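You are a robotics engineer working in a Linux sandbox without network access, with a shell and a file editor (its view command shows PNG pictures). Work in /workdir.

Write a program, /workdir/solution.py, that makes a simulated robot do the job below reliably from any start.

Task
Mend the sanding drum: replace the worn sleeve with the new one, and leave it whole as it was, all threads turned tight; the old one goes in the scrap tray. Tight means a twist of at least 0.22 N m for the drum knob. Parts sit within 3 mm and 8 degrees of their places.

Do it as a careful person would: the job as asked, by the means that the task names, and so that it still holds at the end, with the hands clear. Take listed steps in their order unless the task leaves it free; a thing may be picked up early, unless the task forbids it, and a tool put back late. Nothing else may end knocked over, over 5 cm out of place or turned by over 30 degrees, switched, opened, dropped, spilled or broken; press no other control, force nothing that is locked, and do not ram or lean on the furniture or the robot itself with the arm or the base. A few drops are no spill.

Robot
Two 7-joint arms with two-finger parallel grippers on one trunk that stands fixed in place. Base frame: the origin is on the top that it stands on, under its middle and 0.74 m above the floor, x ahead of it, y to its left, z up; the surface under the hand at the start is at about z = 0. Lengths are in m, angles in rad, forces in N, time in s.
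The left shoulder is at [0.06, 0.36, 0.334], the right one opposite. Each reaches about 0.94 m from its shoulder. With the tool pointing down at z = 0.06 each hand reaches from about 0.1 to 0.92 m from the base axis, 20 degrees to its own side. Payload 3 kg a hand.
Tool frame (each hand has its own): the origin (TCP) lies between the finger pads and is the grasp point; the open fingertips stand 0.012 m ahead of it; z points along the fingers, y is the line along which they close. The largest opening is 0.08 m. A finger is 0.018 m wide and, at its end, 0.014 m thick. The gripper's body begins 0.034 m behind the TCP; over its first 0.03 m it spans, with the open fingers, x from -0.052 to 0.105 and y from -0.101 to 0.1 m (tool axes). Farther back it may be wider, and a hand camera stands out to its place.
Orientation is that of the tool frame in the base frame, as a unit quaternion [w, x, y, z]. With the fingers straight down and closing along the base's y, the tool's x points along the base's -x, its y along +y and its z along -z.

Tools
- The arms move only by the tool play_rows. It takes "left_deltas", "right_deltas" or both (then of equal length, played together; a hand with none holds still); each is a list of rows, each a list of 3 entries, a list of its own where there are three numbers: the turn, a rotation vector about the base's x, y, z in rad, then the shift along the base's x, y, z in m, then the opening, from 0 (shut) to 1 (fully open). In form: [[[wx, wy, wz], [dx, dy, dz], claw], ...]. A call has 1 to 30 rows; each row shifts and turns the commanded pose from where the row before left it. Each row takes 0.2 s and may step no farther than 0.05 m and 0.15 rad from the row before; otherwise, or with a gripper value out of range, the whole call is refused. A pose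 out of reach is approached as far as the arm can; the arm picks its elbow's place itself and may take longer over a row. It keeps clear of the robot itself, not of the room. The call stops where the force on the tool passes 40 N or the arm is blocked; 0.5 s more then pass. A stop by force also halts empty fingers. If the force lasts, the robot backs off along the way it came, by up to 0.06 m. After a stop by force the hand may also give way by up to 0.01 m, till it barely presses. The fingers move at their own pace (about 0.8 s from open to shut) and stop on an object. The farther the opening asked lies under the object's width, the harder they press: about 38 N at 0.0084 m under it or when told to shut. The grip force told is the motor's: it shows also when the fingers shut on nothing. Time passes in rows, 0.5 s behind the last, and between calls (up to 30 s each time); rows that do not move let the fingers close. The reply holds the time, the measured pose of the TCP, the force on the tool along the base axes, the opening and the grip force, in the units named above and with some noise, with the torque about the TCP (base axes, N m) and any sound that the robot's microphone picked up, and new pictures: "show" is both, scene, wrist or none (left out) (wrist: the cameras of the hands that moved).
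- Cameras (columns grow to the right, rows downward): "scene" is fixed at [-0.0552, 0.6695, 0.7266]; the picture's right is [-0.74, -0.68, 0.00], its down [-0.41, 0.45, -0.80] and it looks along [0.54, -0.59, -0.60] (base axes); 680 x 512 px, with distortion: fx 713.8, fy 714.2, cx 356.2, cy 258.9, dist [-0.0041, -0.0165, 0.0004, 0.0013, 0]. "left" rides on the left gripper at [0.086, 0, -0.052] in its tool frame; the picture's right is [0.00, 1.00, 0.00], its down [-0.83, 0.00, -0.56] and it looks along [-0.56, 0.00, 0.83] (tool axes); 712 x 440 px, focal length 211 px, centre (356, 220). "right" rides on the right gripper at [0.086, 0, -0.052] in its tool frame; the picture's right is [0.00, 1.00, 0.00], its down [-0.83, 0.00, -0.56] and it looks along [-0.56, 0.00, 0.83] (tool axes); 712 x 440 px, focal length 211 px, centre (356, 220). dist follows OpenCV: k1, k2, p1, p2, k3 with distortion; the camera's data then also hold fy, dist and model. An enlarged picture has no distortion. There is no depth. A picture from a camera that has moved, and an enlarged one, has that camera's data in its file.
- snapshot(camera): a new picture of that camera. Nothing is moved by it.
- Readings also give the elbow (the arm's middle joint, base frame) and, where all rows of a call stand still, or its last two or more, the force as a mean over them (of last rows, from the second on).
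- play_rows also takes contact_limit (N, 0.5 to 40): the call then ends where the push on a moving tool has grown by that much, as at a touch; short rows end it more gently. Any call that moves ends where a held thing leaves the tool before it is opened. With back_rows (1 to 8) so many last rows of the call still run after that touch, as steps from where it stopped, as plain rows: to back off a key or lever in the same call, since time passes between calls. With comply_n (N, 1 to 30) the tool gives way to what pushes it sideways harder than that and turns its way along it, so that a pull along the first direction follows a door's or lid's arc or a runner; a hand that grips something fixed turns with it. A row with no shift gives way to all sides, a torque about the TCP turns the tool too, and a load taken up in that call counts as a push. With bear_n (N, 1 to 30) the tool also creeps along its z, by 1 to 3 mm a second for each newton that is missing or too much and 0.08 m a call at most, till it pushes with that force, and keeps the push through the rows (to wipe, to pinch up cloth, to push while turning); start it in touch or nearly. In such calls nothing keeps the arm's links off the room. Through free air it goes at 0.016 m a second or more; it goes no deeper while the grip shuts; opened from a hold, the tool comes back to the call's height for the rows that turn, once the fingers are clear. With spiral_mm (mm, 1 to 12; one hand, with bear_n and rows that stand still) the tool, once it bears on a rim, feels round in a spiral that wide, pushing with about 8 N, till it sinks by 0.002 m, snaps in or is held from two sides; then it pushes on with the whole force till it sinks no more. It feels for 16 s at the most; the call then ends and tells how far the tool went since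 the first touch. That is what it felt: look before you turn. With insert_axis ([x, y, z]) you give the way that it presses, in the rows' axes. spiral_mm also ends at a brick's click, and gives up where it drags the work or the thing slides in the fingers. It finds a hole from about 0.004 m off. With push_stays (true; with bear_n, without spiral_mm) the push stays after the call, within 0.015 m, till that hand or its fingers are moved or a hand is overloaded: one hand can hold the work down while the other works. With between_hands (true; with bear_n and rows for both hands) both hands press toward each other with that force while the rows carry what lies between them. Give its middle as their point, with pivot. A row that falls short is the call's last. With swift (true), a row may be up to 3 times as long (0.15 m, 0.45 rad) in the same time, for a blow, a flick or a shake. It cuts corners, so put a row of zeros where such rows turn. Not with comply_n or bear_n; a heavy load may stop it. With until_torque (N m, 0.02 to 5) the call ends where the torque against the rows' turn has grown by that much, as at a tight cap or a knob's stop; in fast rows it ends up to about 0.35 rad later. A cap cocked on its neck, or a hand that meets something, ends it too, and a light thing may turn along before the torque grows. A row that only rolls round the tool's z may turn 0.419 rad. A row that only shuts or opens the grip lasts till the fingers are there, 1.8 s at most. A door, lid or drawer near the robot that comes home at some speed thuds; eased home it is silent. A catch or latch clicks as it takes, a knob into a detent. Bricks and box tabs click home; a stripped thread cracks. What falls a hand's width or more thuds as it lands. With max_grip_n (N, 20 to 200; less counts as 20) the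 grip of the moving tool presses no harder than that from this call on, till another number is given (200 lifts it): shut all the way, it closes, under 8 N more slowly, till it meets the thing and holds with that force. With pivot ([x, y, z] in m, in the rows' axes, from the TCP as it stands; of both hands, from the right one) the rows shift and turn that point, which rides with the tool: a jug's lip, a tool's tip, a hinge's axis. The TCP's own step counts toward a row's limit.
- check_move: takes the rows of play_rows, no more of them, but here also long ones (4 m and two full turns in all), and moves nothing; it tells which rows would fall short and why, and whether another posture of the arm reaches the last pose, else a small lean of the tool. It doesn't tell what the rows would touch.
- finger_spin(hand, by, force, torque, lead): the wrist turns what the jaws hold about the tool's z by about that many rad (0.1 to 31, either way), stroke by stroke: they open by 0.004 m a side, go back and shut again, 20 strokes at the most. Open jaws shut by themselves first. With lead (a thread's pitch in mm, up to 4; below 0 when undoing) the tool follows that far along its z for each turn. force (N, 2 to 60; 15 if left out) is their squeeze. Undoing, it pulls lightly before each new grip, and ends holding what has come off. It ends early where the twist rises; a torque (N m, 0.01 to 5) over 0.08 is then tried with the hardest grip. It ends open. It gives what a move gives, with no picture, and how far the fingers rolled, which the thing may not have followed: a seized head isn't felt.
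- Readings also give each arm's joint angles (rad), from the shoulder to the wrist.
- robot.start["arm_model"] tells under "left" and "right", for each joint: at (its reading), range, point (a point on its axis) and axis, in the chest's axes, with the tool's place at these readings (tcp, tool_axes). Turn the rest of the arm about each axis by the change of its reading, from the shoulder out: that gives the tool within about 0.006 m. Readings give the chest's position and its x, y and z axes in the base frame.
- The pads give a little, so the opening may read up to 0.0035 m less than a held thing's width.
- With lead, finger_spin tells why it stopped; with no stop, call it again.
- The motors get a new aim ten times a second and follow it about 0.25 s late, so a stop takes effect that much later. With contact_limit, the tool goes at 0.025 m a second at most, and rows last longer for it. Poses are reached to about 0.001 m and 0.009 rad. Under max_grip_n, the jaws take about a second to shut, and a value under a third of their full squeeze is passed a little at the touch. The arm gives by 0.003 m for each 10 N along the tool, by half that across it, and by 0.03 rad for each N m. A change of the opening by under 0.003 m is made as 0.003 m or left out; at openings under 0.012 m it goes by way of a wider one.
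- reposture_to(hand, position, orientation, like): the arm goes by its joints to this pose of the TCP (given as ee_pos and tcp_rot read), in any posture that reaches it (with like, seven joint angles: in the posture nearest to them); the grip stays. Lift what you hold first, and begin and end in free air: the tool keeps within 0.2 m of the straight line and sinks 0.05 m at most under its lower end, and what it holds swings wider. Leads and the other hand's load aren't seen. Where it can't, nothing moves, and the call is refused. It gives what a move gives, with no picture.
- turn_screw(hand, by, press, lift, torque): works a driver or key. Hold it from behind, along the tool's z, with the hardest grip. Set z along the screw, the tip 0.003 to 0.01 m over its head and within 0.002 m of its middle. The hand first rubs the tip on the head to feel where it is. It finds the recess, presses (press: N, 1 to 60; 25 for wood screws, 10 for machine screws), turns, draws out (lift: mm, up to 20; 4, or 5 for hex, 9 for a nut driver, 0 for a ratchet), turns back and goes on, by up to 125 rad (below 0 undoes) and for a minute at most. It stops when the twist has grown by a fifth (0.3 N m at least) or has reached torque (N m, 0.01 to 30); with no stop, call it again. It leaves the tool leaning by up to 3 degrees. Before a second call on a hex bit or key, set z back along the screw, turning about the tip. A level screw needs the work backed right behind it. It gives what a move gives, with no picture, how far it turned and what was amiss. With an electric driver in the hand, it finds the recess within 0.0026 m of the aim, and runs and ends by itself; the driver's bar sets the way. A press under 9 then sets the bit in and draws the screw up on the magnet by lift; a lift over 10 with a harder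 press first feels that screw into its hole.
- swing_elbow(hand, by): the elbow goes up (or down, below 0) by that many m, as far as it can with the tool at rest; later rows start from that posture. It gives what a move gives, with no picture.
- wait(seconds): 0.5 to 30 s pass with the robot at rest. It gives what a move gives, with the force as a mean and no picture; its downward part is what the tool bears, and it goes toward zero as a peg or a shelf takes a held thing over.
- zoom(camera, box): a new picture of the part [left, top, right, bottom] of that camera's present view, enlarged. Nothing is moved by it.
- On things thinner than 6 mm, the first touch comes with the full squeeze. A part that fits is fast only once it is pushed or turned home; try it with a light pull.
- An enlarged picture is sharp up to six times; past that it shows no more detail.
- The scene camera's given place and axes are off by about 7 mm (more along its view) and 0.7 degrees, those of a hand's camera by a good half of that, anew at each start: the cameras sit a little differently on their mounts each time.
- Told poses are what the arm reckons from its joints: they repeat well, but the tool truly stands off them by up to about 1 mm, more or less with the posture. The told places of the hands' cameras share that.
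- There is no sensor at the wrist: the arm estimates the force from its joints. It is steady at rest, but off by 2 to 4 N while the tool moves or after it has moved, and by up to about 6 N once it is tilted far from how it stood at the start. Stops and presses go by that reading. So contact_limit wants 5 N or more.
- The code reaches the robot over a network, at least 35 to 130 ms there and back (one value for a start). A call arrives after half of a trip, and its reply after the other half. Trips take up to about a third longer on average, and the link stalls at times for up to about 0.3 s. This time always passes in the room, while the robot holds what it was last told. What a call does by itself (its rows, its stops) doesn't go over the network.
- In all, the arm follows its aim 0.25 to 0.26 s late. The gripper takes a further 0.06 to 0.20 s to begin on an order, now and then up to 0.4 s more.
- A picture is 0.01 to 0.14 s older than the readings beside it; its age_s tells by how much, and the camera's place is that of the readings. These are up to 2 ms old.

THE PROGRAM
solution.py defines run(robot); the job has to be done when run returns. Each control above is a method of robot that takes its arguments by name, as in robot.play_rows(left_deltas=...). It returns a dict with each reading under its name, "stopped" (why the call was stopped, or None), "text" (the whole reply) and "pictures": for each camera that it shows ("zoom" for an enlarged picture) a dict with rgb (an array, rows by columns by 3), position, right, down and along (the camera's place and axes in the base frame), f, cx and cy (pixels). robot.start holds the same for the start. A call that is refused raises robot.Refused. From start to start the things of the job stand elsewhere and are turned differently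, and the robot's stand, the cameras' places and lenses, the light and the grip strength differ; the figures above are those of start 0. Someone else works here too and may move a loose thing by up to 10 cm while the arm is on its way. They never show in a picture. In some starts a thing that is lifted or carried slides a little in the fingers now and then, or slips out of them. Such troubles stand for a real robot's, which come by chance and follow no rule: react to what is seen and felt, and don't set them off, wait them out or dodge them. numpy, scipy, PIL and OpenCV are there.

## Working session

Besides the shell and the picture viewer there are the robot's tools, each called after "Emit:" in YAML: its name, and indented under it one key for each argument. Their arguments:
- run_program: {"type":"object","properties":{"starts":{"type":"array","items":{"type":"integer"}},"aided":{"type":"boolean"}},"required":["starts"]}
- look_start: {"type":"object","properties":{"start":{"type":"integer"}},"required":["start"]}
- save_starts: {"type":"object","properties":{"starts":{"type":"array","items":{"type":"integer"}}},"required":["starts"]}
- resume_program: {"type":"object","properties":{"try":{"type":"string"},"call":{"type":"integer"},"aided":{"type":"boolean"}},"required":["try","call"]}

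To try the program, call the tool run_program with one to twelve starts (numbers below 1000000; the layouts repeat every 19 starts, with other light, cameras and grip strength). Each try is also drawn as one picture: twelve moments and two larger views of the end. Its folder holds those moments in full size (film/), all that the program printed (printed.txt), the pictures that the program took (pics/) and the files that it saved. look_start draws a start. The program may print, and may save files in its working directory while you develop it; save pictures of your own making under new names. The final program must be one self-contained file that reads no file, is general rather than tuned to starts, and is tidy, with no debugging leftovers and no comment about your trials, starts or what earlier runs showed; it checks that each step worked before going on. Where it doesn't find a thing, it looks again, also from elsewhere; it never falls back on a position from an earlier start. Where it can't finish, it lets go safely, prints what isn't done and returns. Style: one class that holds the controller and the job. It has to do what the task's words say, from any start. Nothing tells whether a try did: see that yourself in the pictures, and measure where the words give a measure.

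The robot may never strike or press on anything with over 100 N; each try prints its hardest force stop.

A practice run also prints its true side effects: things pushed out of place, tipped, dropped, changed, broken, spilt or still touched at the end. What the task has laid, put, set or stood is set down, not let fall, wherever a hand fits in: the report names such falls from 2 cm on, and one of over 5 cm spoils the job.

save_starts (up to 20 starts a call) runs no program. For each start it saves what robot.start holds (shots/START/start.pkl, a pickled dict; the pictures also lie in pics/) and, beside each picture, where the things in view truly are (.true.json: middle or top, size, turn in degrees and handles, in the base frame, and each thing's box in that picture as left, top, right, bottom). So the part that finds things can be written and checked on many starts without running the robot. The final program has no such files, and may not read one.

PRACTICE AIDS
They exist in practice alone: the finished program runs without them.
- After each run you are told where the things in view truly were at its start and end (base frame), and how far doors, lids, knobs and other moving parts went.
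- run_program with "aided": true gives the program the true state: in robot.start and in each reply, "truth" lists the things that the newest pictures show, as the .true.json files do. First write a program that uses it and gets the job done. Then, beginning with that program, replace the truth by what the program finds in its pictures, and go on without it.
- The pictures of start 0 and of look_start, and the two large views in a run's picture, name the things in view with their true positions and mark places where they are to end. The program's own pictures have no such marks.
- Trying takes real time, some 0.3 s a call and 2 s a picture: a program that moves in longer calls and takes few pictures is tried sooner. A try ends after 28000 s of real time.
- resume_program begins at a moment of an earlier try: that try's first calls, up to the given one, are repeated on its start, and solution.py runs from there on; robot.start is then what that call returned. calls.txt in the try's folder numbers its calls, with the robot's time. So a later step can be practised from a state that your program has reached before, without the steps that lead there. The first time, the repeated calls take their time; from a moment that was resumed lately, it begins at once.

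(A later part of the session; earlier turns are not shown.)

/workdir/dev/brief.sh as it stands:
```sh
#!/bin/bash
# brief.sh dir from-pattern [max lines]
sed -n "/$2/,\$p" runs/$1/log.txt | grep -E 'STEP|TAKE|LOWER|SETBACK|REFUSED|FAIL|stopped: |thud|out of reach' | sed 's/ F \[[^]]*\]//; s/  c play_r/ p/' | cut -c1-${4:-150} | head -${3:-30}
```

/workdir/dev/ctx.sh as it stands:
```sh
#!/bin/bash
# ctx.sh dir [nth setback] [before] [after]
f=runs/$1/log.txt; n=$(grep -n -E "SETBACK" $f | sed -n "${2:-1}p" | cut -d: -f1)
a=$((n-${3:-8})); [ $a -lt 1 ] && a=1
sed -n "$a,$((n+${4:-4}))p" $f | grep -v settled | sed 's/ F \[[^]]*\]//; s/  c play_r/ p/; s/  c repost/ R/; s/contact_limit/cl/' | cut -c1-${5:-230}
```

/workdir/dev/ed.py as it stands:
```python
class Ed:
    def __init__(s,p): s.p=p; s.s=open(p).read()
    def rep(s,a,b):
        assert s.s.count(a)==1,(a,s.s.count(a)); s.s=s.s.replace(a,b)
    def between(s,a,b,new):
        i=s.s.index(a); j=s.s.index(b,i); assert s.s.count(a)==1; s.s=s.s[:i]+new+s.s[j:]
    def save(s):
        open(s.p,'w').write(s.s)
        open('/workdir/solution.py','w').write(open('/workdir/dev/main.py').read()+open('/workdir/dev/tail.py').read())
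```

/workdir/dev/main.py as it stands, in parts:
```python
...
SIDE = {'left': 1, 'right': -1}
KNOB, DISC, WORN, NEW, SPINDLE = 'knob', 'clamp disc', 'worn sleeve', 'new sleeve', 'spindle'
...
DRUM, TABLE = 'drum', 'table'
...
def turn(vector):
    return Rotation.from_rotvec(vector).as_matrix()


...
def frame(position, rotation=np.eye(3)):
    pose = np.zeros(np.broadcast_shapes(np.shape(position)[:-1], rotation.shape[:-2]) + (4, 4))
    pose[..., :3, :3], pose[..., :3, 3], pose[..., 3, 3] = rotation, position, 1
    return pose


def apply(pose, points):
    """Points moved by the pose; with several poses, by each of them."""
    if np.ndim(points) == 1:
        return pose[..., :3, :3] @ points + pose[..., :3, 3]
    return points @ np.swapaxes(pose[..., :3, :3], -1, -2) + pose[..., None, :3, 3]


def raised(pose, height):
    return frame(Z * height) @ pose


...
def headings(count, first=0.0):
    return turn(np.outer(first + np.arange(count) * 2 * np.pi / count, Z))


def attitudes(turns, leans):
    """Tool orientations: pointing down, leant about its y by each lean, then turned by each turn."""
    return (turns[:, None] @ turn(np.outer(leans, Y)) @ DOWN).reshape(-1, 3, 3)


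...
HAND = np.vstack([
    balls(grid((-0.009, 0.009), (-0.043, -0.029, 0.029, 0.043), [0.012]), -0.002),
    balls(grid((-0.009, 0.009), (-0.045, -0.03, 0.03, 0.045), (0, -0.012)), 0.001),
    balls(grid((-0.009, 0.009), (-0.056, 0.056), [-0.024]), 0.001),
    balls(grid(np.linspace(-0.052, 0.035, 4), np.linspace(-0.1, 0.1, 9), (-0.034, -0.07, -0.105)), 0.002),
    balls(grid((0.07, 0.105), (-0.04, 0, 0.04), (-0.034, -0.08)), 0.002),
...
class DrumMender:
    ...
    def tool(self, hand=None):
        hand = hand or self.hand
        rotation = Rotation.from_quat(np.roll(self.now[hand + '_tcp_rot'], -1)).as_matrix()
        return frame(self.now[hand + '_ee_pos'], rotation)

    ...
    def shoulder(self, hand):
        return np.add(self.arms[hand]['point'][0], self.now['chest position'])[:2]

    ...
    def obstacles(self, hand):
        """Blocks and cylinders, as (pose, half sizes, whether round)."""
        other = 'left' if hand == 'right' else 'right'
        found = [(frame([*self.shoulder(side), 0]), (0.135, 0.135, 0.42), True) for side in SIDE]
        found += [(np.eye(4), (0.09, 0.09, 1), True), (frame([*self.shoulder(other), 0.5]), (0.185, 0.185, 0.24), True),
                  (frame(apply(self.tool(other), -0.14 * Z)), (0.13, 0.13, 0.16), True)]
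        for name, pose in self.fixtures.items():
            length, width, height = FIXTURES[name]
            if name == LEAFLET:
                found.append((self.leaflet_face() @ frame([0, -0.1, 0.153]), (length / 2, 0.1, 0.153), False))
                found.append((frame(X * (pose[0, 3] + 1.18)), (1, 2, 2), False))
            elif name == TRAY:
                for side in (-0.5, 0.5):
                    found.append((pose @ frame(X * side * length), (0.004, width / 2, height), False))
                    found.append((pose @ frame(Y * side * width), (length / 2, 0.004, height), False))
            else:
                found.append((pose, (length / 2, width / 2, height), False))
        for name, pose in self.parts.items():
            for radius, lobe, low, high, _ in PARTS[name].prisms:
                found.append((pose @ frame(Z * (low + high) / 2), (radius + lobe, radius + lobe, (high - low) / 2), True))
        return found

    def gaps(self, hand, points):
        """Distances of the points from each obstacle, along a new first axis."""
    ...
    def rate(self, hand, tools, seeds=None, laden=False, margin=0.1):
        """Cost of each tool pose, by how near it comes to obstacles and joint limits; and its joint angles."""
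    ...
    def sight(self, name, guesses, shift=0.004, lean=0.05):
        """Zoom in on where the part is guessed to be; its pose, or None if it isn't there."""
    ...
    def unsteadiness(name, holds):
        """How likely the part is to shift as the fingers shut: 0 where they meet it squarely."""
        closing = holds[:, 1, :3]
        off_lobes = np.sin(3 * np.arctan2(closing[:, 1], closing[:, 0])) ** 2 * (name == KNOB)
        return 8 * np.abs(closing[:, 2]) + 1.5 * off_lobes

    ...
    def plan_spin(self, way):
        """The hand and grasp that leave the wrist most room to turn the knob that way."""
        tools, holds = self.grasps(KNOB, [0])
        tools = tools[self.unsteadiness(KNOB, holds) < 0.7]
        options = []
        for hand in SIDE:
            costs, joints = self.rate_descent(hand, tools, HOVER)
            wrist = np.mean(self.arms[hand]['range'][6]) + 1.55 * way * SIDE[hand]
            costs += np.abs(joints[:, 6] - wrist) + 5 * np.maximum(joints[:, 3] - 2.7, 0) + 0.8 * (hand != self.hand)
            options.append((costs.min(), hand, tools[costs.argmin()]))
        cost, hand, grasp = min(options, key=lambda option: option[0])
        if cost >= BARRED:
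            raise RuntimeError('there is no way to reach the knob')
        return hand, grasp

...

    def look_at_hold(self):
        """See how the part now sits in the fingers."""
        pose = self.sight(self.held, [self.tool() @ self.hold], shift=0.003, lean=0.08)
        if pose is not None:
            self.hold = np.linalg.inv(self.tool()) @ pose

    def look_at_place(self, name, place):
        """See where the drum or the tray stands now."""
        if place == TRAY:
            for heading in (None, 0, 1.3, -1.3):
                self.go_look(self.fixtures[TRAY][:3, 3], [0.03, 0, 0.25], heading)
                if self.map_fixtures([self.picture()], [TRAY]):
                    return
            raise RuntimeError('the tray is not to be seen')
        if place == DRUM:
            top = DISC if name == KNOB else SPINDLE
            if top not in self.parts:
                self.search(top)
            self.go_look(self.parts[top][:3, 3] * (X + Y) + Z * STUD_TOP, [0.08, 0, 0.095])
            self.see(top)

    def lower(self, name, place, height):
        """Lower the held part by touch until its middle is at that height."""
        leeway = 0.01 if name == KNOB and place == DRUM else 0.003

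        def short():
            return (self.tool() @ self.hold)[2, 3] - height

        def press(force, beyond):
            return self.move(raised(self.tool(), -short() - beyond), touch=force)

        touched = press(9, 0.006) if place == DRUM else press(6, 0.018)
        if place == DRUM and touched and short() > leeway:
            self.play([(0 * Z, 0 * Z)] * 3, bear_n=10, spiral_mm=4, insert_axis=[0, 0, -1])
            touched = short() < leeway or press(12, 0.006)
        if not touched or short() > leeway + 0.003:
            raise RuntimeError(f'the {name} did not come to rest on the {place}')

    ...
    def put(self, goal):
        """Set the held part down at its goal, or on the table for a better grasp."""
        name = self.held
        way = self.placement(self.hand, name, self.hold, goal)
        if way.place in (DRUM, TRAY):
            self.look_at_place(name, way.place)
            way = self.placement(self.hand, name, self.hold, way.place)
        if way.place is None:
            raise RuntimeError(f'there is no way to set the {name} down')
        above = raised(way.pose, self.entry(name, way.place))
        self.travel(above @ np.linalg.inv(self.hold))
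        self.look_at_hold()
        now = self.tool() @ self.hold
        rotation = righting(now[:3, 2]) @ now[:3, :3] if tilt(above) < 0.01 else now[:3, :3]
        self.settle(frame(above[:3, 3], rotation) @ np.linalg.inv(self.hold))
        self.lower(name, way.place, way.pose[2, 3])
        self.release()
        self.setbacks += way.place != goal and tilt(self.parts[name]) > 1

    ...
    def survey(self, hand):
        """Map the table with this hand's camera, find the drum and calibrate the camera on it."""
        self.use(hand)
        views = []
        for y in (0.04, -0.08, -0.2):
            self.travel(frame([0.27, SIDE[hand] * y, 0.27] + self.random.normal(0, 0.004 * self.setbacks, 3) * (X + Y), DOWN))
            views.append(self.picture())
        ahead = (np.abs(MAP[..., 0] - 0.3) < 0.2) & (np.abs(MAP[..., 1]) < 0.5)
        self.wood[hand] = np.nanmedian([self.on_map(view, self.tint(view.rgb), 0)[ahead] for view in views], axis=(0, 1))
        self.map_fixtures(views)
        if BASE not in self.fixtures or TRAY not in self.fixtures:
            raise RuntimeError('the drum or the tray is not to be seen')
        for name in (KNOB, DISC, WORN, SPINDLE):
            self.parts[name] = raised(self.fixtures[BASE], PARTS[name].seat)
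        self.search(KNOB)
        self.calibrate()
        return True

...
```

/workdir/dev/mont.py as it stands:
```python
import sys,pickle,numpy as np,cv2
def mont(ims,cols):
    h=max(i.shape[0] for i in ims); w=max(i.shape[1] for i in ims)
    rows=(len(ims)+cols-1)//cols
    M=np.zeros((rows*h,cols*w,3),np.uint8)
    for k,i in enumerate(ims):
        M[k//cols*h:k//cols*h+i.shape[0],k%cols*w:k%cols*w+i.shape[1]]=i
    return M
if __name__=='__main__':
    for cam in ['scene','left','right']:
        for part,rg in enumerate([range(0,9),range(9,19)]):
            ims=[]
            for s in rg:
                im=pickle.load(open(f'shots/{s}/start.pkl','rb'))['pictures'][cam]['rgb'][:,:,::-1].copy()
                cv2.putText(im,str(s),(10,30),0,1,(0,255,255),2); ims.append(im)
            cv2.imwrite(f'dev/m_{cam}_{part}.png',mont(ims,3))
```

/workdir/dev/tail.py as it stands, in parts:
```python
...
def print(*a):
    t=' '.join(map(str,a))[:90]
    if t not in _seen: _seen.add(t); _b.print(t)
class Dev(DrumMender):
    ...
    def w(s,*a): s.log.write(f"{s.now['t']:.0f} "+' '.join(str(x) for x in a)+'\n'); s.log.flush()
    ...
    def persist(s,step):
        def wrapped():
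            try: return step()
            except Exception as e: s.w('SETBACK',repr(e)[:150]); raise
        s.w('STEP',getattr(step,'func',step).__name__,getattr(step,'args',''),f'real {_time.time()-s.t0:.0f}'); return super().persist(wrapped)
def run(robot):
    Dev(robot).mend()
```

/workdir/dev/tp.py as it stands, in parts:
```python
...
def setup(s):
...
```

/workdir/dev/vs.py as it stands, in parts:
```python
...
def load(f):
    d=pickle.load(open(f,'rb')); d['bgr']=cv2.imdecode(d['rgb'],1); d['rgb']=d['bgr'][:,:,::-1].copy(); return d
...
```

View /tmp/m.png

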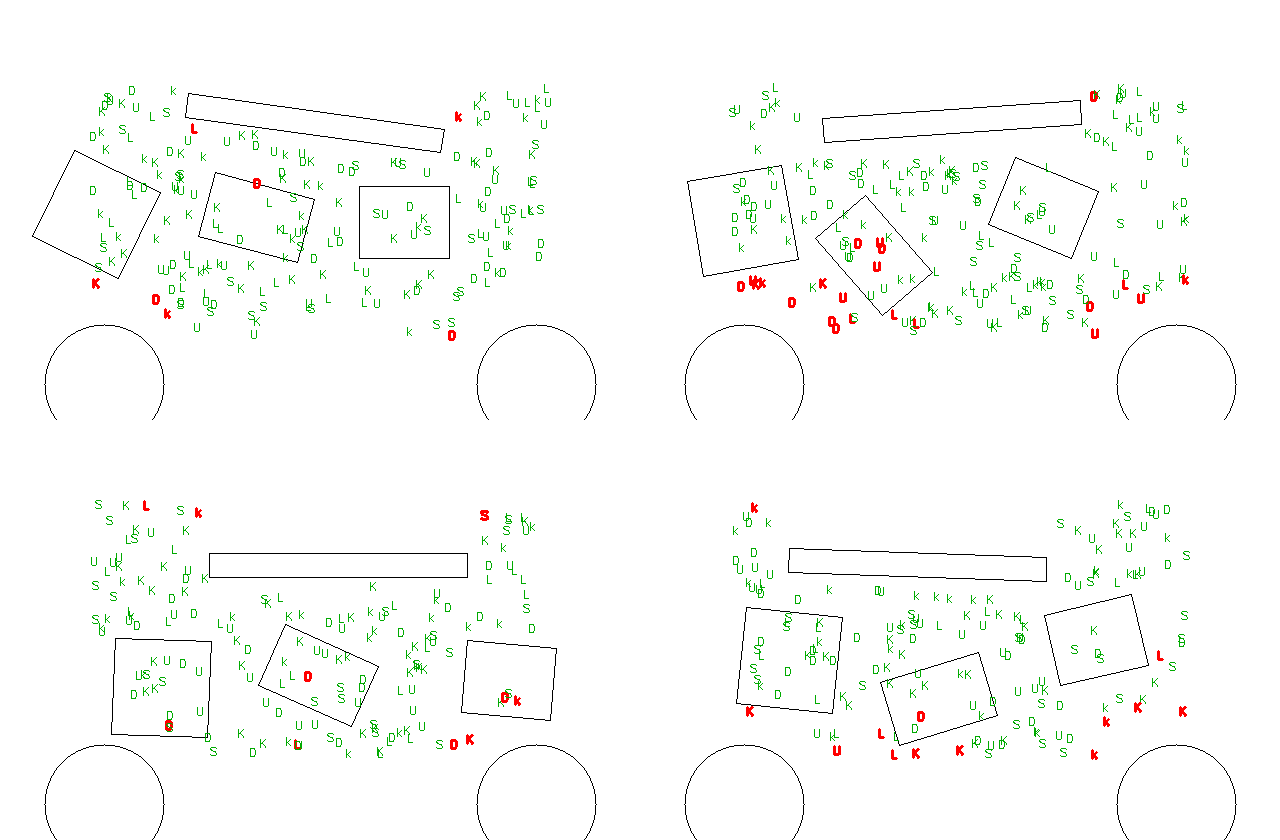

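```bash
cd /workdir; python - <<'E'
import sys; sys.path.insert(0,'dev')
from ed import Ed
e=Ed('dev/main.py')
e.rep("off_lobes = np.sin(3 *","on_lobes = np.cos(3 *")
e.rep("1.5 * off_lobes","1.5 * on_lobes")
e.rep("        tools = tools[self.unsteadiness(KNOB, holds) < 0.7]\n","")
e.rep("""            costs += np.abs(joints[:, 6] - wrist) + 5 * np.maximum(joints[:, 3] - 2.7, 0) + 0.8 * (hand != self.hand)
""","""            costs += np.abs(joints[:, 6] - wrist) + 5 * np.maximum(joints[:, 3] - 2.7, 0) + 0.8 * (hand != self.hand)
            costs += 4 * self.unsteadiness(KNOB, holds)
""")
e.between("    def look_at_hold(self):","    def look_at_place",'''    def look_at_hold(self):
        """See how the part now sits in the fingers; tells whether it showed."""
        for shift, lean in ((0.003, 0.08), (0.008, 0.3)):
            pose = self.sight(self.held, [self.tool() @ self.hold], shift, lean)
            if pose is not None:
                self.hold = np.linalg.inv(self.tool()) @ pose
                return True
        return False

''')
e.rep("""        self.look_at_hold()
        now =""","""        if not self.look_at_hold() and way.place == DRUM:
            return self.put(TABLE)
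        now =""")
e.rep("leeway = 0.01 if name == KNOB and place == DRUM else 0.003","leeway = 0.02 if place == TABLE else 0.01 if name == KNOB else 0.003")
e.save()
E
```

```text
(no output)
```

Emit:
run_program:
  starts: [4,9,2,6,12,7]
  aided: true

```text
start 4: the program ran to its end; ended at 671 s after 404 calls; force stops 0; side effects: none; picture: runs/021_start4/film.png
truly, at the start (base frame, m): sanding drum middle [0.274, 0.143, 0.075], turned -139.0 degrees; new sleeve middle [0.366, 0.205, 0.021], turned 34.0 degrees; clamp disc middle [0.274, 0.143, 0.132], turned -139.0 degrees; drum knob middle [0.274, 0.143, 0.154], turned -139.0 degrees; worn sleeve middle [0.274, 0.143, 0.09], turned -139.0 degrees; scrap tray top [0.353, -0.139, 0.004], turned 68.0 degrees; leaflet middle [0.575, 0.018, 0.133], turned -86.0 degrees; scrap tray middle [0.353, -0.139, 0.018], turned -112.0 degrees; spares board middle [0.332, 0.362, 0.012], turned -80.0 degrees
truly, at the end (base frame, m): sanding drum middle [0.272, 0.141, 0.075], turned -138.0 degrees; new sleeve middle [0.272, 0.141, 0.09], turned 78.0 degrees; clamp disc middle [0.273, 0.14, 0.132], turned -62.0 degrees; drum knob middle [0.272, 0.141, 0.162], turned 75.0 degrees; worn sleeve middle [0.352, -0.141, 0.042], turned -124.0 degrees; scrap tray top [0.353, -0.139, 0.004], turned 68.0 degrees; spares board middle [0.332, 0.362, 0.012], turned -80.0 degrees
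Setback: there is no clear way
Setback: there is no way to reach the knob
Not done: screw the knob tight; check the scrap tray

start 9: the program ran to its end; ended at 867 s after 444 calls; force stops 0; side effects: none; picture: runs/021_start9/film.png
truly, at the start (base frame, m): sanding drum middle [0.245, 0.001, 0.075], turned -104.0 degrees; new sleeve middle [0.393, 0.222, 0.047], turned -7.0 degrees; clamp disc middle [0.245, 0.001, 0.132], turned -104.0 degrees; drum knob middle [0.245, 0.001, 0.154], turned -104.0 degrees; worn sleeve middle [0.245, 0.001, 0.09], turned -104.0 degrees; scrap tray top [0.326, -0.218, 0.004], turned 77.0 degrees; leaflet middle [0.572, -0.003, 0.133], turned -85.0 degrees; scrap tray middle [0.326, -0.218, 0.018], turned -103.0 degrees; spares board middle [0.338, 0.231, 0.012], turned -88.0 degrees
truly, at the end (base frame, m): sanding drum middle [0.24, -0.005, 0.075], turned -106.0 degrees; new sleeve middle [0.241, -0.005, 0.09], turned 148.0 degrees; clamp disc middle [0.24, -0.005, 0.132], turned -53.0 degrees; drum knob middle [0.24, -0.005, 0.154], turned -120.0 degrees; worn sleeve middle [0.323, -0.22, 0.042], turned -126.0 degrees; scrap tray top [0.326, -0.218, 0.004], turned 77.0 degrees
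Setback: there is no clear way
The drum is mended.

start 2: the program ran to its end; ended at 857 s after 433 calls; force stops 0; side effects: none; picture: runs/021_start2/film.png
truly, at the start (base frame, m): sanding drum middle [0.261, -0.011, 0.075], turned -113.0 degrees; new sleeve middle [0.427, 0.171, 0.021], turned -87.0 degrees; clamp disc middle [0.261, -0.011, 0.132], turned -113.0 degrees; drum knob middle [0.261, -0.011, 0.154], turned -113.0 degrees; worn sleeve middle [0.261, -0.011, 0.09], turned -113.0 degrees; scrap tray top [0.319, -0.254, 0.004], turned 97.0 degrees; leaflet middle [0.551, -0.088, 0.133], turned -88.0 degrees; scrap tray middle [0.319, -0.254, 0.018], turned -83.0 degrees; spares board middle [0.276, 0.224, 0.012], turned -83.0 degrees
truly, at the end (base frame, m): sanding drum middle [0.261, -0.011, 0.075], turned -113.0 degrees; new sleeve middle [0.26, -0.01, 0.09], turned -35.0 degrees; drum knob middle [0.261, -0.011, 0.154], turned 122.0 degrees; worn sleeve middle [0.32, -0.253, 0.042], turned -130.0 degrees; scrap tray top [0.319, -0.255, 0.004], turned 97.0 degrees
Setback: there is no clear way
The drum is mended.

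start 6: the program ran to its end; ended at 948 s after 493 calls; force stops 0; side effects: none; picture: runs/021_start6/film.png
truly, at the start (base frame, m): sanding drum middle [0.273, -0.043, 0.075], turned -135.0 degrees; new sleeve middle [0.483, 0.25, 0.021], turned 98.0 degrees; clamp disc middle [0.273, -0.043, 0.132], turned -135.0 degrees; drum knob middle [0.273, -0.043, 0.154], turned -135.0 degrees; worn sleeve middle [0.273, -0.043, 0.09], turned -135.0 degrees; scrap tray top [0.354, -0.359, 0.004], turned 84.0 degrees; leaflet middle [0.6, -0.196, 0.133], turned -87.0 degrees; scrap tray middle [0.354, -0.359, 0.018], turned -96.0 degrees; spares board middle [0.344, 0.208, 0.012], turned -82.0 degrees
truly, at the end (base frame, m): sanding drum middle [0.273, -0.043, 0.075], turned -135.0 degrees; new sleeve middle [0.273, -0.043, 0.09], turned 142.0 degrees; clamp disc middle [0.273, -0.043, 0.132], turned -43.0 degrees; drum knob middle [0.273, -0.043, 0.154], turned -41.0 degrees; worn sleeve middle [0.352, -0.361, 0.042], turned 180.0 degrees; scrap tray top [0.354, -0.36, 0.004], turned 84.0 degrees; scrap tray middle [0.354, -0.36, 0.018], turned -96.0 degrees
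Setback: there is no clear way
Setback: the new sleeve slipped out of the fingers
Setback: the clamp disc slipped out of the fingers
Setback: the clamp disc was not where it was expected
The drum is mended.

start 12: the program ran to its end; ended at 840 s after 412 calls; force stops 0; side effects: none; picture: runs/021_start12/film.png
truly, at the start (base frame, m): sanding drum middle [0.235, 0.035, 0.075], turned -73.0 degrees; new sleeve middle [0.341, 0.09, 0.021], turned -127.0 degrees; clamp disc middle [0.235, 0.035, 0.132], turned -73.0 degrees; drum knob middle [0.235, 0.035, 0.154], turned -73.0 degrees; worn sleeve middle [0.235, 0.035, 0.09], turned -73.0 degrees; scrap tray top [0.333, -0.227, 0.004], turned 103.0 degrees; leaflet middle [0.535, 0.068, 0.133], turned -92.0 degrees; spares board middle [0.299, 0.284, 0.012], turned -96.0 degrees; scrap tray middle [0.333, -0.227, 0.018], turned -77.0 degrees
truly, at the end (base frame, m): sanding drum middle [0.234, 0.036, 0.075], turned -73.0 degrees; new sleeve middle [0.234, 0.036, 0.09], turned 61.0 degrees; clamp disc middle [0.235, 0.036, 0.132], turned -67.0 degrees; drum knob middle [0.234, 0.036, 0.154], turned -92.0 degrees; worn sleeve middle [0.332, -0.228, 0.042], turned -94.0 degrees; scrap tray top [0.333, -0.227, 0.004], turned 103.0 degrees; spares board middle [0.299, 0.284, 0.012], turned -96.0 degrees
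Setback: there is no clear way
The drum is mended.

start 7: the program ran to its end; ended at 628 s after 335 calls; force stops 0; side effects: none; picture: runs/021_start7/film.png
truly, at the start (base frame, m): sanding drum middle [0.274, 0.002, 0.075], turned -114.0 degrees; new sleeve middle [0.314, 0.285, 0.047], turned -149.0 degrees; clamp disc middle [0.274, 0.002, 0.132], turned -114.0 degrees; drum knob middle [0.274, 0.002, 0.154], turned -114.0 degrees; worn sleeve middle [0.274, 0.002, 0.09], turned -114.0 degrees; scrap tray top [0.266, -0.315, 0.004], turned 85.0 degrees; leaflet middle [0.535, -0.031, 0.133], turned -90.0 degrees; spares board middle [0.253, 0.264, 0.012], turned -92.0 degrees; scrap tray middle [0.266, -0.315, 0.018], turned -95.0 degrees
truly, at the end (base frame, m): sanding drum middle [0.274, 0.002, 0.075], turned -114.0 degrees; new sleeve middle [0.274, 0.001, 0.09], turned -89.0 degrees; clamp disc middle [0.274, 0.001, 0.132], turned 31.0 degrees; drum knob middle [0.163, 0.044, 0.016], turned 26.0 degrees; worn sleeve middle [0.268, -0.313, 0.042], turned -157.0 degrees; scrap tray top [0.266, -0.315, 0.004], turned 85.0 degrees; scrap tray middle [0.266, -0.315, 0.018], turned -95.0 degrees
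Setback: there is no clear way
Setback: the knob slipped out of the fingers
Not done: screw the knob tight; check the scrap tray
```

```bash
cd /workdir; for s in 2 4; do echo == $s; dev/ctx.sh 021_start$s 1 3 3 170; done; echo == 4; n=$(grep -n "no way to reach" runs/021_start4/log.txt | head -1 | cut -d: -f1); sed -n "$((n-4)),$((n))p" runs/021_start4/log.txt | cut -c1-200; dev/brief.sh 021_start4 "STEP bring (.new" 20; echo == 7; dev/brief.sh 021_start7 "STEP tighten" 14; grep -E 'sight|LOWER' runs/021_start7/log.txt | tail -8 | cut -c1-170
```

```text
== 2
13  R l  [0.2661, -0.0229, 0.2703] w 0.08 q [0.89, -0.26, 0.18, 2.53, 0.08, 0.87, 1.0] 
14  R l  [0.2698, -0.0802, 0.2694] w 0.08 q [1.09, -0.1, 0.04, 2.36, 0.0, 0.89, 1.12] 
15  p l  [0.2704, -0.0803, 0.271] w 0.08 q [1.08, -0.1, 0.04, 2.36, 0.01, 0.89, 1.12] 
15 SETBACK RuntimeError('there is no clear way')
17  R l  [0.275, 0.0414, 0.2702] w 0.08 q [1.0, -0.42, -0.02, 2.68, -0.01, 0.88, 0.99] 
18  p l  [0.2753, 0.0414, 0.2692] w 0.08 q [1.0, -0.41, -0.02, 2.67, -0.01, 0.89, 0.98] 
20  R l  [0.2671, -0.0824, 0.2701] w 0.08 q [1.04, -0.1, 0.09, 2.35, 0.01, 0.89, 1.13] 
== 4
18  p l  [0.2702, 0.0404, 0.2698] w 0.0799 q [0.96, -0.43, 0.03, 2.68, 0.02, 0.89, 0.98] 
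19  R l  [0.2697, -0.08, 0.2702] w 0.0799 q [1.06, -0.1, 0.06, 2.36, 0.0, 0.89, 1.12] 
20  p l  [0.2696, -0.0801, 0.2699] w 0.0799 q [1.06, -0.1, 0.06, 2.36, 0.01, 0.88, 1.12] 
20 SETBACK RuntimeError('there is no clear way')
22  R l  [0.2748, 0.0415, 0.2699] w 0.0799 q [0.98, -0.42, -0.0, 2.68, 0.0, 0.88, 0.98] 
23  p l  [0.2759, 0.041, 0.2697] w 0.0799 q [0.98, -0.42, -0.0, 2.67, -0.0, 0.88, 0.98] 
24  R l  [0.2675, -0.0818, 0.2695] w 0.0799 q [1.02, -0.1, 0.11, 2.35, 0.01, 0.89, 1.12] 
== 4
659 lowered short 8.3
660   c play_r l  [0.2726, 0.1417, 0.1738] w 0.0583 F [-1.6, 1.1, -2.7] q [0.81, -0.22, -0.01, 2.74, 0.0, 1.03, 0.01] 
662   c play_r l  [0.2729, 0.1417, 0.2345] w 0.0583 F [-1.4, 0.8, -3.1] q [0.8, -0.36, -0.0, 2.68, 0.0, 1.22, 0.01] 
662 sight 57 knob  1 0.79  ([0.2727, 0.1413, 0.1617], 0.6) d [-0.1 -0.3 -1.1] err [-0.4  0.8  0.2] truetilt 0
662 SETBACK RuntimeError('there is no way to reach the knob')
487 STEP bring ('new sleeve', 'drum') real 269
487 TAKE new sleeve left [0.348 0.231 0.026] lean 0.39 yaw -0.98
534 LOWER new sleeve table [0.36   0.5678 0.068 ] hold [-27.6   0.3  15.3] [ 0.95  0.   -0.3 ]
539 TAKE new sleeve left [0.36  0.569 0.07 ] lean 0.4 yaw -2.47
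573 LOWER new sleeve drum [0.2733 0.1407 0.1959] hold [11.1 -0.6 28.9] [-0.39  0.01 -0.92]
589 STEP bring ('clamp disc', 'drum') real 343
589 TAKE clamp disc left [ 0.211 -0.002  0.015] lean 0.3 yaw -0.91
620 LOWER clamp disc drum [0.2743 0.1416 0.1621] hold [-3.8  0.2 11.5] [ 0.32  0.01 -0.95]
625 STEP tighten  real 364
625 TAKE knob left [0.39  0.059 0.03 ] lean 0.4 yaw 0.25
652 LOWER knob drum [0.2744 0.1415 0.176 ] hold [-4.5  0.1 10.1] [ 0.38  0.   -0.93]
662 SETBACK RuntimeError('there is no way to reach the knob')
662 SETBACK RuntimeError('there is no way to reach the knob')
662 SETBACK RuntimeError('there is no way to reach the knob')
662 SETBACK RuntimeError('there is no way to reach the knob')
662 SETBACK RuntimeError('there is no way to reach the knob')
662 SETBACK RuntimeError('there is no way to reach the knob')
662 SETBACK RuntimeError('there is no way to reach the knob')
662 SETBACK RuntimeError('there is no way to reach the knob')
662 SETBACK RuntimeError('there is no way to reach the knob')
== 7
571 STEP tighten  real 324
571 TAKE knob right [0.155 0.05  0.025] lean 0.39 yaw -0.45
573 SETBACK RuntimeError('there is no clear way')
573 TAKE knob right [0.155 0.05  0.025] lean 0.39 yaw -0.45
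575 SETBACK RuntimeError('there is no clear way')
575 TAKE knob right [0.155 0.05  0.025] lean 0.39 yaw -0.45
578 SETBACK RuntimeError('there is no clear way')
578 TAKE knob right [0.155 0.05  0.025] lean 0.39 yaw -0.45
582 SETBACK RuntimeError('there is no clear way')
582 TAKE knob right [0.155 0.05  0.025] lean 0.39 yaw -0.45
586 SETBACK RuntimeError('there is no clear way')
586 TAKE knob right [0.155 0.05  0.025] lean 0.39 yaw -0.45
589 SETBACK RuntimeError('there is no clear way')
589 TAKE knob right [0.155 0.05  0.025] lean 0.39 yaw -0.45
528 LOWER new sleeve drum [0.2736 0.0023 0.1957] hold [ 0.2 -0.5 30.8] [-0.02 -0.   -1.  ]
537 sight 44 new sleeve  1 0.86  ([0.2738, 0.0023, 0.0899], 0.4) d [-0.1 -0.   0.1] err [ 0.8 -1.   0.1] truetilt 0
549 sight 45 clamp disc  1 0.87  ([0.389, 0.1245, 0.0045], 1.3) d [-0.1 -0.1 -0.4] err [ 0.   0.5 -0.5] truetilt 0
554 sight 46 clamp disc  1 0.86  ([0.3891, 0.1245, 0.0044], 1.6) d [ 0.1 -0.  -0.1] err [-0.1  0.5 -0.4] truetilt 0
561 sight 47 spindle  1 0.86  ([0.2745, 0.0027, 0.1008], 0.5) d [0.6 0.4 1. ] err [-0.5  0.7 -0. ] truetilt 0
563 sight 48 clamp disc held 1 0.74  ([0.2734, 0.003, 0.1624], 0.7) d [0.  1.  0.4] err [-0.4  1.  -0.4] truetilt 1
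566 LOWER clamp disc drum [0.2744 0.0032 0.1617] hold [-0.1  1.   9.1] [-0.01 -0.   -1.  ]
571 sight 49 clamp disc  1 0.84  ([0.2737, 0.0021, 0.1329], 0.6) d [-1.  -0.3 -0.3] err [ 0.3  1.1 -1. ] truetilt 0
```

```bash
cd /workdir; python - <<'E'
import sys; sys.path.insert(0,'dev')
from ed import Ed
e=Ed('dev/main.py')
e.rep("""        found += [(np.eye(4), (0.09, 0.09, 1), True), (frame([*self.shoulder(other), 0.5]), (0.185, 0.185, 0.24), True),
                  (frame(apply(self.tool(other), -0.14 * Z)), (0.13, 0.13, 0.16), True)]
""","""        found += [(np.eye(4), (0.09, 0.09, 1), True), (frame([*self.shoulder(other), 0.5]), (0.18, 0.18, 0.24), True)]
        if hand == self.hand:       # else the other hand makes way first
            found.append((frame(apply(self.tool(other), -0.14 * Z)), (0.13, 0.13, 0.16), True))
""")
e.rep("for y in (0.04, -0.08, -0.2):","for y in (0.06, -0.05, -0.16):")
e.rep("frame([0.27, SIDE[hand] * y, 0.27] +","frame([0.29, SIDE[hand] * y, 0.27] +")
e.save()
e=Ed('dev/tail.py')
e.rep("except Exception as e: s.w('SETBACK',repr(e)[:150]); raise","""except Exception as e:
                s.w('SETBACK',repr(e)[:150],s.nsb)
                if s.setbacks<3: _pickle.dump({k:({a:b for a,b in v.items() if a not in('pictures','truth')} if k=='now' else v) for k,v in s.__dict__.items() if k in('now','fixtures','parts','hand','held','hold','mount','wood','failed','claw','setbacks')},open(f'state{s.nsb}.pkl','wb'))
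                s.nsb+=1; raise""")
e.rep("s.k=0;","s.k=0; s.nsb=0;")
e.save()
E
grep -n -B8 -m1 'no clear way' <(sed -n '/STEP tighten/,$p' runs/021_start7/log.txt) | cut -c1-160; grep -A8 'knob slipped' runs/021_start7/log.txt | cut -c1-170;  grep -B4 'knob slipped' runs/021_start7/log.txt | cut -c1-170; cat > /tmp/t.py <<'E'
import sys; sys.path.insert(0,'dev'); from tp import *
m=setup(7); m.hand='right'
for n in (KNOB,DISC,WORN,NEW): del m.parts[n]
m.parts[KNOB]=frame([0.163,0.044,0.0165],turn(Z*2.5)@turn(Y*1.2))
g=frame([0.155,0.05,0.025],attitudes(headings(1,-0.45),[0.39,-0.39]))
for G in g:
  for dz in (0,0.06,0.1,0.15,0.25):
    T=raised(G,dz); c,j=m.rate('right',T[None]); pts=apply(T,HAND[:,:3]); print(dz,c.round(1),j.round(2),(m.gaps('right',pts)-HAND[:,3]).min(axis=1).round(3)[:5])
E
python /tmp/t.py
```

```text
1-571 STEP tighten  real 324
2-571 TAKE knob right [0.155 0.05  0.025] lean 0.39 yaw -0.45
3-573   c play_r r  [0.2742, 0.0018, 0.2016] w 0.0581 F [1.0, -0.2, -0.4] q [0.93, -0.17, 0.11, 2.64, 0.02, 0.66, 1.03] 
4:573 SETBACK RuntimeError('there is no clear way')
407 SETBACK RuntimeError('the knob slipped out of the fingers')
414   c repost r  [0.2918, 0.0045, 0.2696] w 0.0575 F [0.1, 0.3, -0.9] q [1.0, -0.26, 0.0, 2.53, -0.0, 0.87, 1.01] 
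415   c play_r r  [0.2928, 0.0043, 0.2707] w 0.0575 F [0.0, -0.3, -1.3] q [1.0, -0.26, 0.0, 2.53, -0.0, 0.87, 1.0] 
415 map [('drum base', [0.272, 0.004], 65)] missed []
416   c play_r r  [0.2912, 0.0039, 0.2494] w 0.0575 F [0.7, 1.4, -1.4] q [1.0, -0.23, 0.0, 2.56, 0.01, 0.82, 1.0] 
416 sight 29 knob  2 0.00 FAIL ([0.2493, 0.0047, 0.1487], 1.0) d [-22.7   0.7  -5.8] err [ -85.4  -38.9 -133.4] truetilt 68
419   c play_r r  [0.2447, 0.003, 0.2603] w 0.0575 F [0.7, 0.2, 0.0] q [1.03, -0.33, 0.07, 2.62, 0.02, 0.84, 1.08] 
419 map [('drum base', [0.272, 0.004], 65), ('scrap tray', [0.268, -0.32], 89), ('spares board', [0.252, 0.264], 85)] missed []
419 sight 30 knob  12 0.72  ([0.1643, 0.0456, 0.0153], 67.7) d [ 3.5 -0.3 -7.2] err [-1.3  1.6  0.7] truetilt 68
381   c play_r r {'max_grip_n': 200} [0.2737, 0.002, 0.173] w 0.0364 F [1.4, -1.6, 0.0] q [1.01, -0.09, 0.03, 2.65, -0.0, 0.58, 0.94] 
404   c finger r {'by': -31} [0.2745, 0.0025, 0.1787] w 0.0364 F [0.8, 0.3, -1.9] q [1.06, -0.11, -0.02, 2.65, -0.0, 0.59, -3.25] ['fingers rolled: -7.33', 'strokes: 3', 
406   c play_r r  [0.2743, 0.0029, 0.2268] w 0.0 F [2.1, -0.9, -0.6] q [1.06, -0.22, -0.02, 2.62, -0.0, 0.74, -3.25] ['heard: thud', 'stopped in row 3 (right hand): the h
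407   c play_r r  [0.2743, 0.003, 0.2267] w 0.0575 F [2.2, -0.9, -0.6] q [1.06, -0.22, -0.02, 2.62, -0.0, 0.74, -3.25] 
407 SETBACK RuntimeError('the knob slipped out of the fingers')
0 [105.2] [[1.34 0.38 0.   2.51 1.2  0.41 0.63]] [ 0.103  0.174 -0.012  0.138  0.388]
0.06 [102.4] [[1.31 0.19 0.   2.6  0.97 0.47 0.86]] [ 0.103  0.174 -0.012  0.091  0.376]
0.1 [102.3] [[1.29 0.06 0.   2.64 0.83 0.53 1.  ]] [ 0.103  0.174 -0.012  0.072  0.371]
0.15 [102.3] [[ 1.26 -0.09  0.    2.65  0.68  0.64  1.15]] [ 0.103  0.174 -0.012  0.06   0.365]
0.25 [102.2] [[ 1.22 -0.31  0.    2.59  0.51  0.89  1.34]] [ 0.103  0.174 -0.012  0.058  0.364]
0 [1000.] [[ 1.39  0.4   0.    2.48 -0.82  0.53  2.08]] [ 0.065  0.179 -0.045  0.034  0.374]
0.06 [1000.] [[ 1.42  0.21  0.    2.53 -0.67  0.62  2.08]] [ 0.065  0.179 -0.045  0.034  0.358]
0.1 [1000.] [[ 1.43  0.1   0.    2.55 -0.59  0.71  2.08]] [ 0.065  0.179 -0.045  0.034  0.352]
0.15 [1000.] [[ 1.45 -0.03  0.    2.55 -0.51  0.82  2.08]] [ 0.065  0.179 -0.045  0.02   0.351]
0.25 [1000.] [[ 1.48 -0.23  0.    2.47 -0.42  1.08  2.08]] [ 0.065  0.179 -0.045  0.02   0.351]
```

```bash
cd /workdir; python - <<'E'
import cv2,glob,sys,json
sys.path.insert(0,'dev')
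from mont import mont
import numpy as np
ims=[]
for f in sorted(glob.glob('runs/021_start7/pics/*_right.png'))+sorted(glob.glob('runs/021_start6/pics/*_left.png')):
    j=json.load(open(f[:-4]+'.json')); im=cv2.imread(f)
    ax=np.array([j['right'],j['down'],j['along']]); p=ax@(np.zeros(3)-j['position']); u=p[:2]/p[2]*j['f']+[j['cx'],j['cy']]
    if p[2]>0 and 30<u[1]<400: cv2.circle(im,tuple(u.astype(int).tolist()),5,(0,0,255),2); ims.append((u[1],im))
ims.sort(key=lambda a:-a[0]); print(len(ims))
cv2.imwrite('/tmp/m.png',mont([i for _,i in ims[:2]],2))
E
```

```text
2
```

View /tmp/m.png

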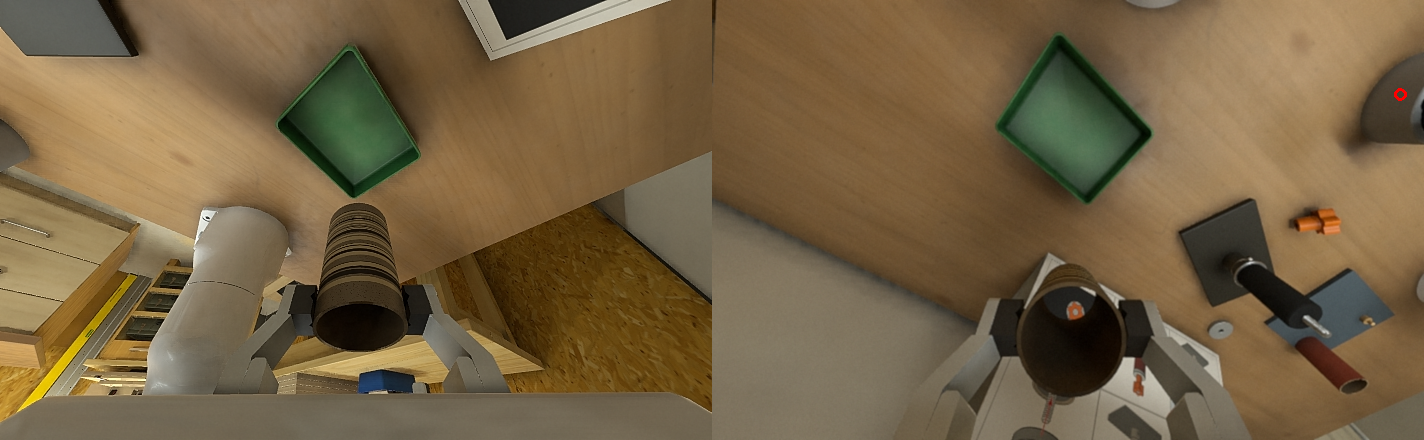

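```bash
cd /workdir; dev/brief.sh 021_start6 "STEP bring (.knob" 40 140 | grep -v finger; grep -h 'LOWER.*table' runs/021_*/log.txt | cut -c1-120;  python - <<'E'
import cv2,glob,sys,json,pickle
sys.path.insert(0,'dev')
from mont import mont
import numpy as np
ims=[]
for f in glob.glob('runs/0[12]*/pics/*_right.png')+glob.glob('runs/0[12]*/pics/*_left.png'):
    j=json.load(open(f[:-4]+'.json'))
    if 'position' not in j: continue
    ax=np.array([j['right'],j['down'],j['along']])
    def pr(P): p=(np.atleast_2d(P)-j['position'])@ax.T; return p[:,:2]/np.maximum(p[:,2:],1e-3)*j['f']+[j['cx'],j['cy']]
    u=pr(np.array([[0,0,0],[0,0,0.2]]))
    m=min(u[:,0].min(),712-u[:,0].max(),u[:,1].min(),380-u[:,1].max())
    if m>0:
        im=cv2.imread(f); a=np.linspace(0,6.3,40)
        for z in (0,0.1,0.2,0.3):
            for q in pr(np.c_[0.06*np.cos(a),0.06*np.sin(a),0*a+z]): cv2.circle(im,tuple(np.clip(q,-99,999).astype(int).tolist()),1,(0,0,255),-1)
        ims.append((m,im))
ims.sort(key=lambda a:-a[0]); print(len(ims))
cv2.imwrite('/tmp/m.png',mont([i for _,i in ims[:2]],2))
E
```

```text
178 STEP bring ('knob', 'table') real 120
178 TAKE knob left [ 0.273 -0.042  0.166] lean 0.0 yaw 2.87
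282 TAKE knob left [ 0.272 -0.042  0.169] lean 0.0 yaw 2.71
372 TAKE knob left [ 0.272 -0.043  0.172] lean 0.0 yaw 2.7
421 LOWER knob table [ 0.3901 -0.1597  0.0488] hold [ 1.6 -0.1 10.8] [-0.01 -0.01 -1.  ]
426 STEP bring ('clamp disc', 'table') real 225
426 TAKE clamp disc left [ 0.273 -0.043  0.141] lean 0.0 yaw -2.36
450 LOWER clamp disc table [0.4204 0.0198 0.0342] hold [-0.2 -0.1 10.2] [ 0.03  0.   -1.  ]
454 STEP bring ('worn sleeve', 'scrap tray') real 241
454 TAKE worn sleeve left [ 0.272 -0.042  0.121] lean 0.0 yaw -2.36
484 LOWER worn sleeve scrap tray [ 0.3519 -0.3605  0.0721] hold [-0.5 -0.3 30.3] [-0.01 -0.   -1.  ]
489 STEP bring ('new sleeve', 'drum') real 264
489 TAKE new sleeve left [0.514 0.256 0.027] lean 0.4 yaw -3.0
529 LOWER new sleeve table [0.3604 0.0799 0.0684] hold [-26.6  -0.1  17.6] [ 0.92 -0.   -0.39]
534 TAKE new sleeve left [0.36  0.079 0.07 ] lean 0.0 yaw -2.35
559   c repost l  [0.2322, -0.0849, 0.2408] w 0.0234 q [1.16, -0.08, 0.04, 2.42, 0.01, 0.8, -0.67] ['heard: thud', 'stopped (left hand): the
576 TAKE new sleeve left [ 0.231 -0.086  0.084] lean 0.2 yaw -2.62
603 LOWER new sleeve drum [ 0.272  -0.0431  0.1961] hold [-7.5 -0.3 30.1] [ 0.2   0.   -0.98]
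612 STEP bring ('clamp disc', 'drum') real 346
612 TAKE clamp disc left [0.419 0.021 0.014] lean 0.0 yaw -0.39
632 sight 56 clamp disc  21 -1.00 FAIL None d None 
646 TAKE clamp disc left [0.42  0.02  0.013] lean 0.0 yaw -0.26
657 sight 60 clamp disc  1 0.00 FAIL ([0.4135, 0.0158, 0.0125], 12.9) d [-5.3 -5.   7.7] err [38.3 84.9 -8.1] truetilt 0
662 sight 62 clamp disc  21 -1.00 FAIL None d None 
662 sight 63 clamp disc  21 0.39 FAIL ([0.732, 0.1201, 0.0241], 41.6) d [-33.1 -16.1  16.1] err [-302.9  195.9  -22.5] truetilt 0
679 SETBACK RuntimeError('the clamp disc was not where it was expected')
679 TAKE clamp disc left [ 0.429 -0.076  0.014] lean 0.0 yaw 0.26
705 LOWER clamp disc drum [ 0.2726 -0.0428  0.162 ] hold [-0.5  0.   9.3] [-0.02 -0.   -1.  ]
710 STEP tighten  real 412
710 TAKE knob left [ 0.39  -0.161  0.03 ] lean 0.0 yaw -1.58
736 LOWER knob drum [ 0.272  -0.0425  0.1766] hold [ 0.5  0.2 11.6] [-0.01 -0.01 -1.  ]
741 TAKE knob left [ 0.272 -0.043  0.173] lean 0.0 yaw -0.66
823 TAKE knob left [ 0.273 -0.043  0.17 ] lean 0.0 yaw -0.14
925 STEP check_scrap  real 510
925 SETBACK RuntimeError('there is no clear way')
925 SETBACK RuntimeError('there is no clear way')
416 LOWER knob table [0.3896 0.0059 0.0486] hold [ 1.6  0.1 10.3] [-0.    0.01 -1.  ]
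447 LOWER clamp disc table [0.3599 0.1557 0.0338] hold [0.6 1.  8.4] [-0.01  0.01 -1.  ]
526 LOWER new sleeve table [ 0.4203 -0.3847  0.0681] hold [-32.7  -1.    5.1] [ 1.    0.   -0.01]
392 LOWER knob table [0.3904 0.0775 0.0485] hold [ 0.9 -0.5 11.4] [-0.01  0.   -1.  ]
427 LOWER clamp disc table [0.4204 0.258  0.0337] hold [ 0.7  1.1 12.3] [ 0.02  0.01 -1.  ]
552 LOWER new sleeve table [0.1499 0.0778 0.0681] hold [-30.9   0.9  15. ] [ 0.95 -0.02 -0.3 ]
415 LOWER knob table [0.3903 0.0578 0.049 ] hold [ 0.9 -0.6 10.6] [-0.01 -0.01 -1.  ]
445 LOWER clamp disc table [ 0.2102 -0.0024  0.034 ] hold [ 0.6 -0.8  9.5] [-0.02 -0.01 -1.  ]
534 LOWER new sleeve table [0.36   0.5678 0.068 ] hold [-27.6   0.3  15.3] [ 0.95  0.   -0.3 ]
421 LOWER knob table [ 0.3901 -0.1597  0.0488] hold [ 1.6 -0.1 10.8] [-0.01 -0.01 -1.  ]
450 LOWER clamp disc table [0.4204 0.0198 0.0342] hold [-0.2 -0.1 10.2] [ 0.03  0.   -1.  ]
529 LOWER new sleeve table [0.3604 0.0799 0.0684] hold [-26.6  -0.1  17.6] [ 0.92 -0.   -0.39]
452 LOWER clamp disc table [0.3896 0.1244 0.0339] hold [-1.4  0.7  8.3] [ 0.02  0.01 -1.  ]
454 LOWER knob table [0.3897 0.0605 0.0482] hold [-0.1 -0.8 11.9] [ 0.    0.01 -1.  ]
488 LOWER clamp disc table [ 0.4197 -0.0297  0.0339] hold [-2.7 -0.6 15.3] [ 0.04  0.01 -1.  ]
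16
```

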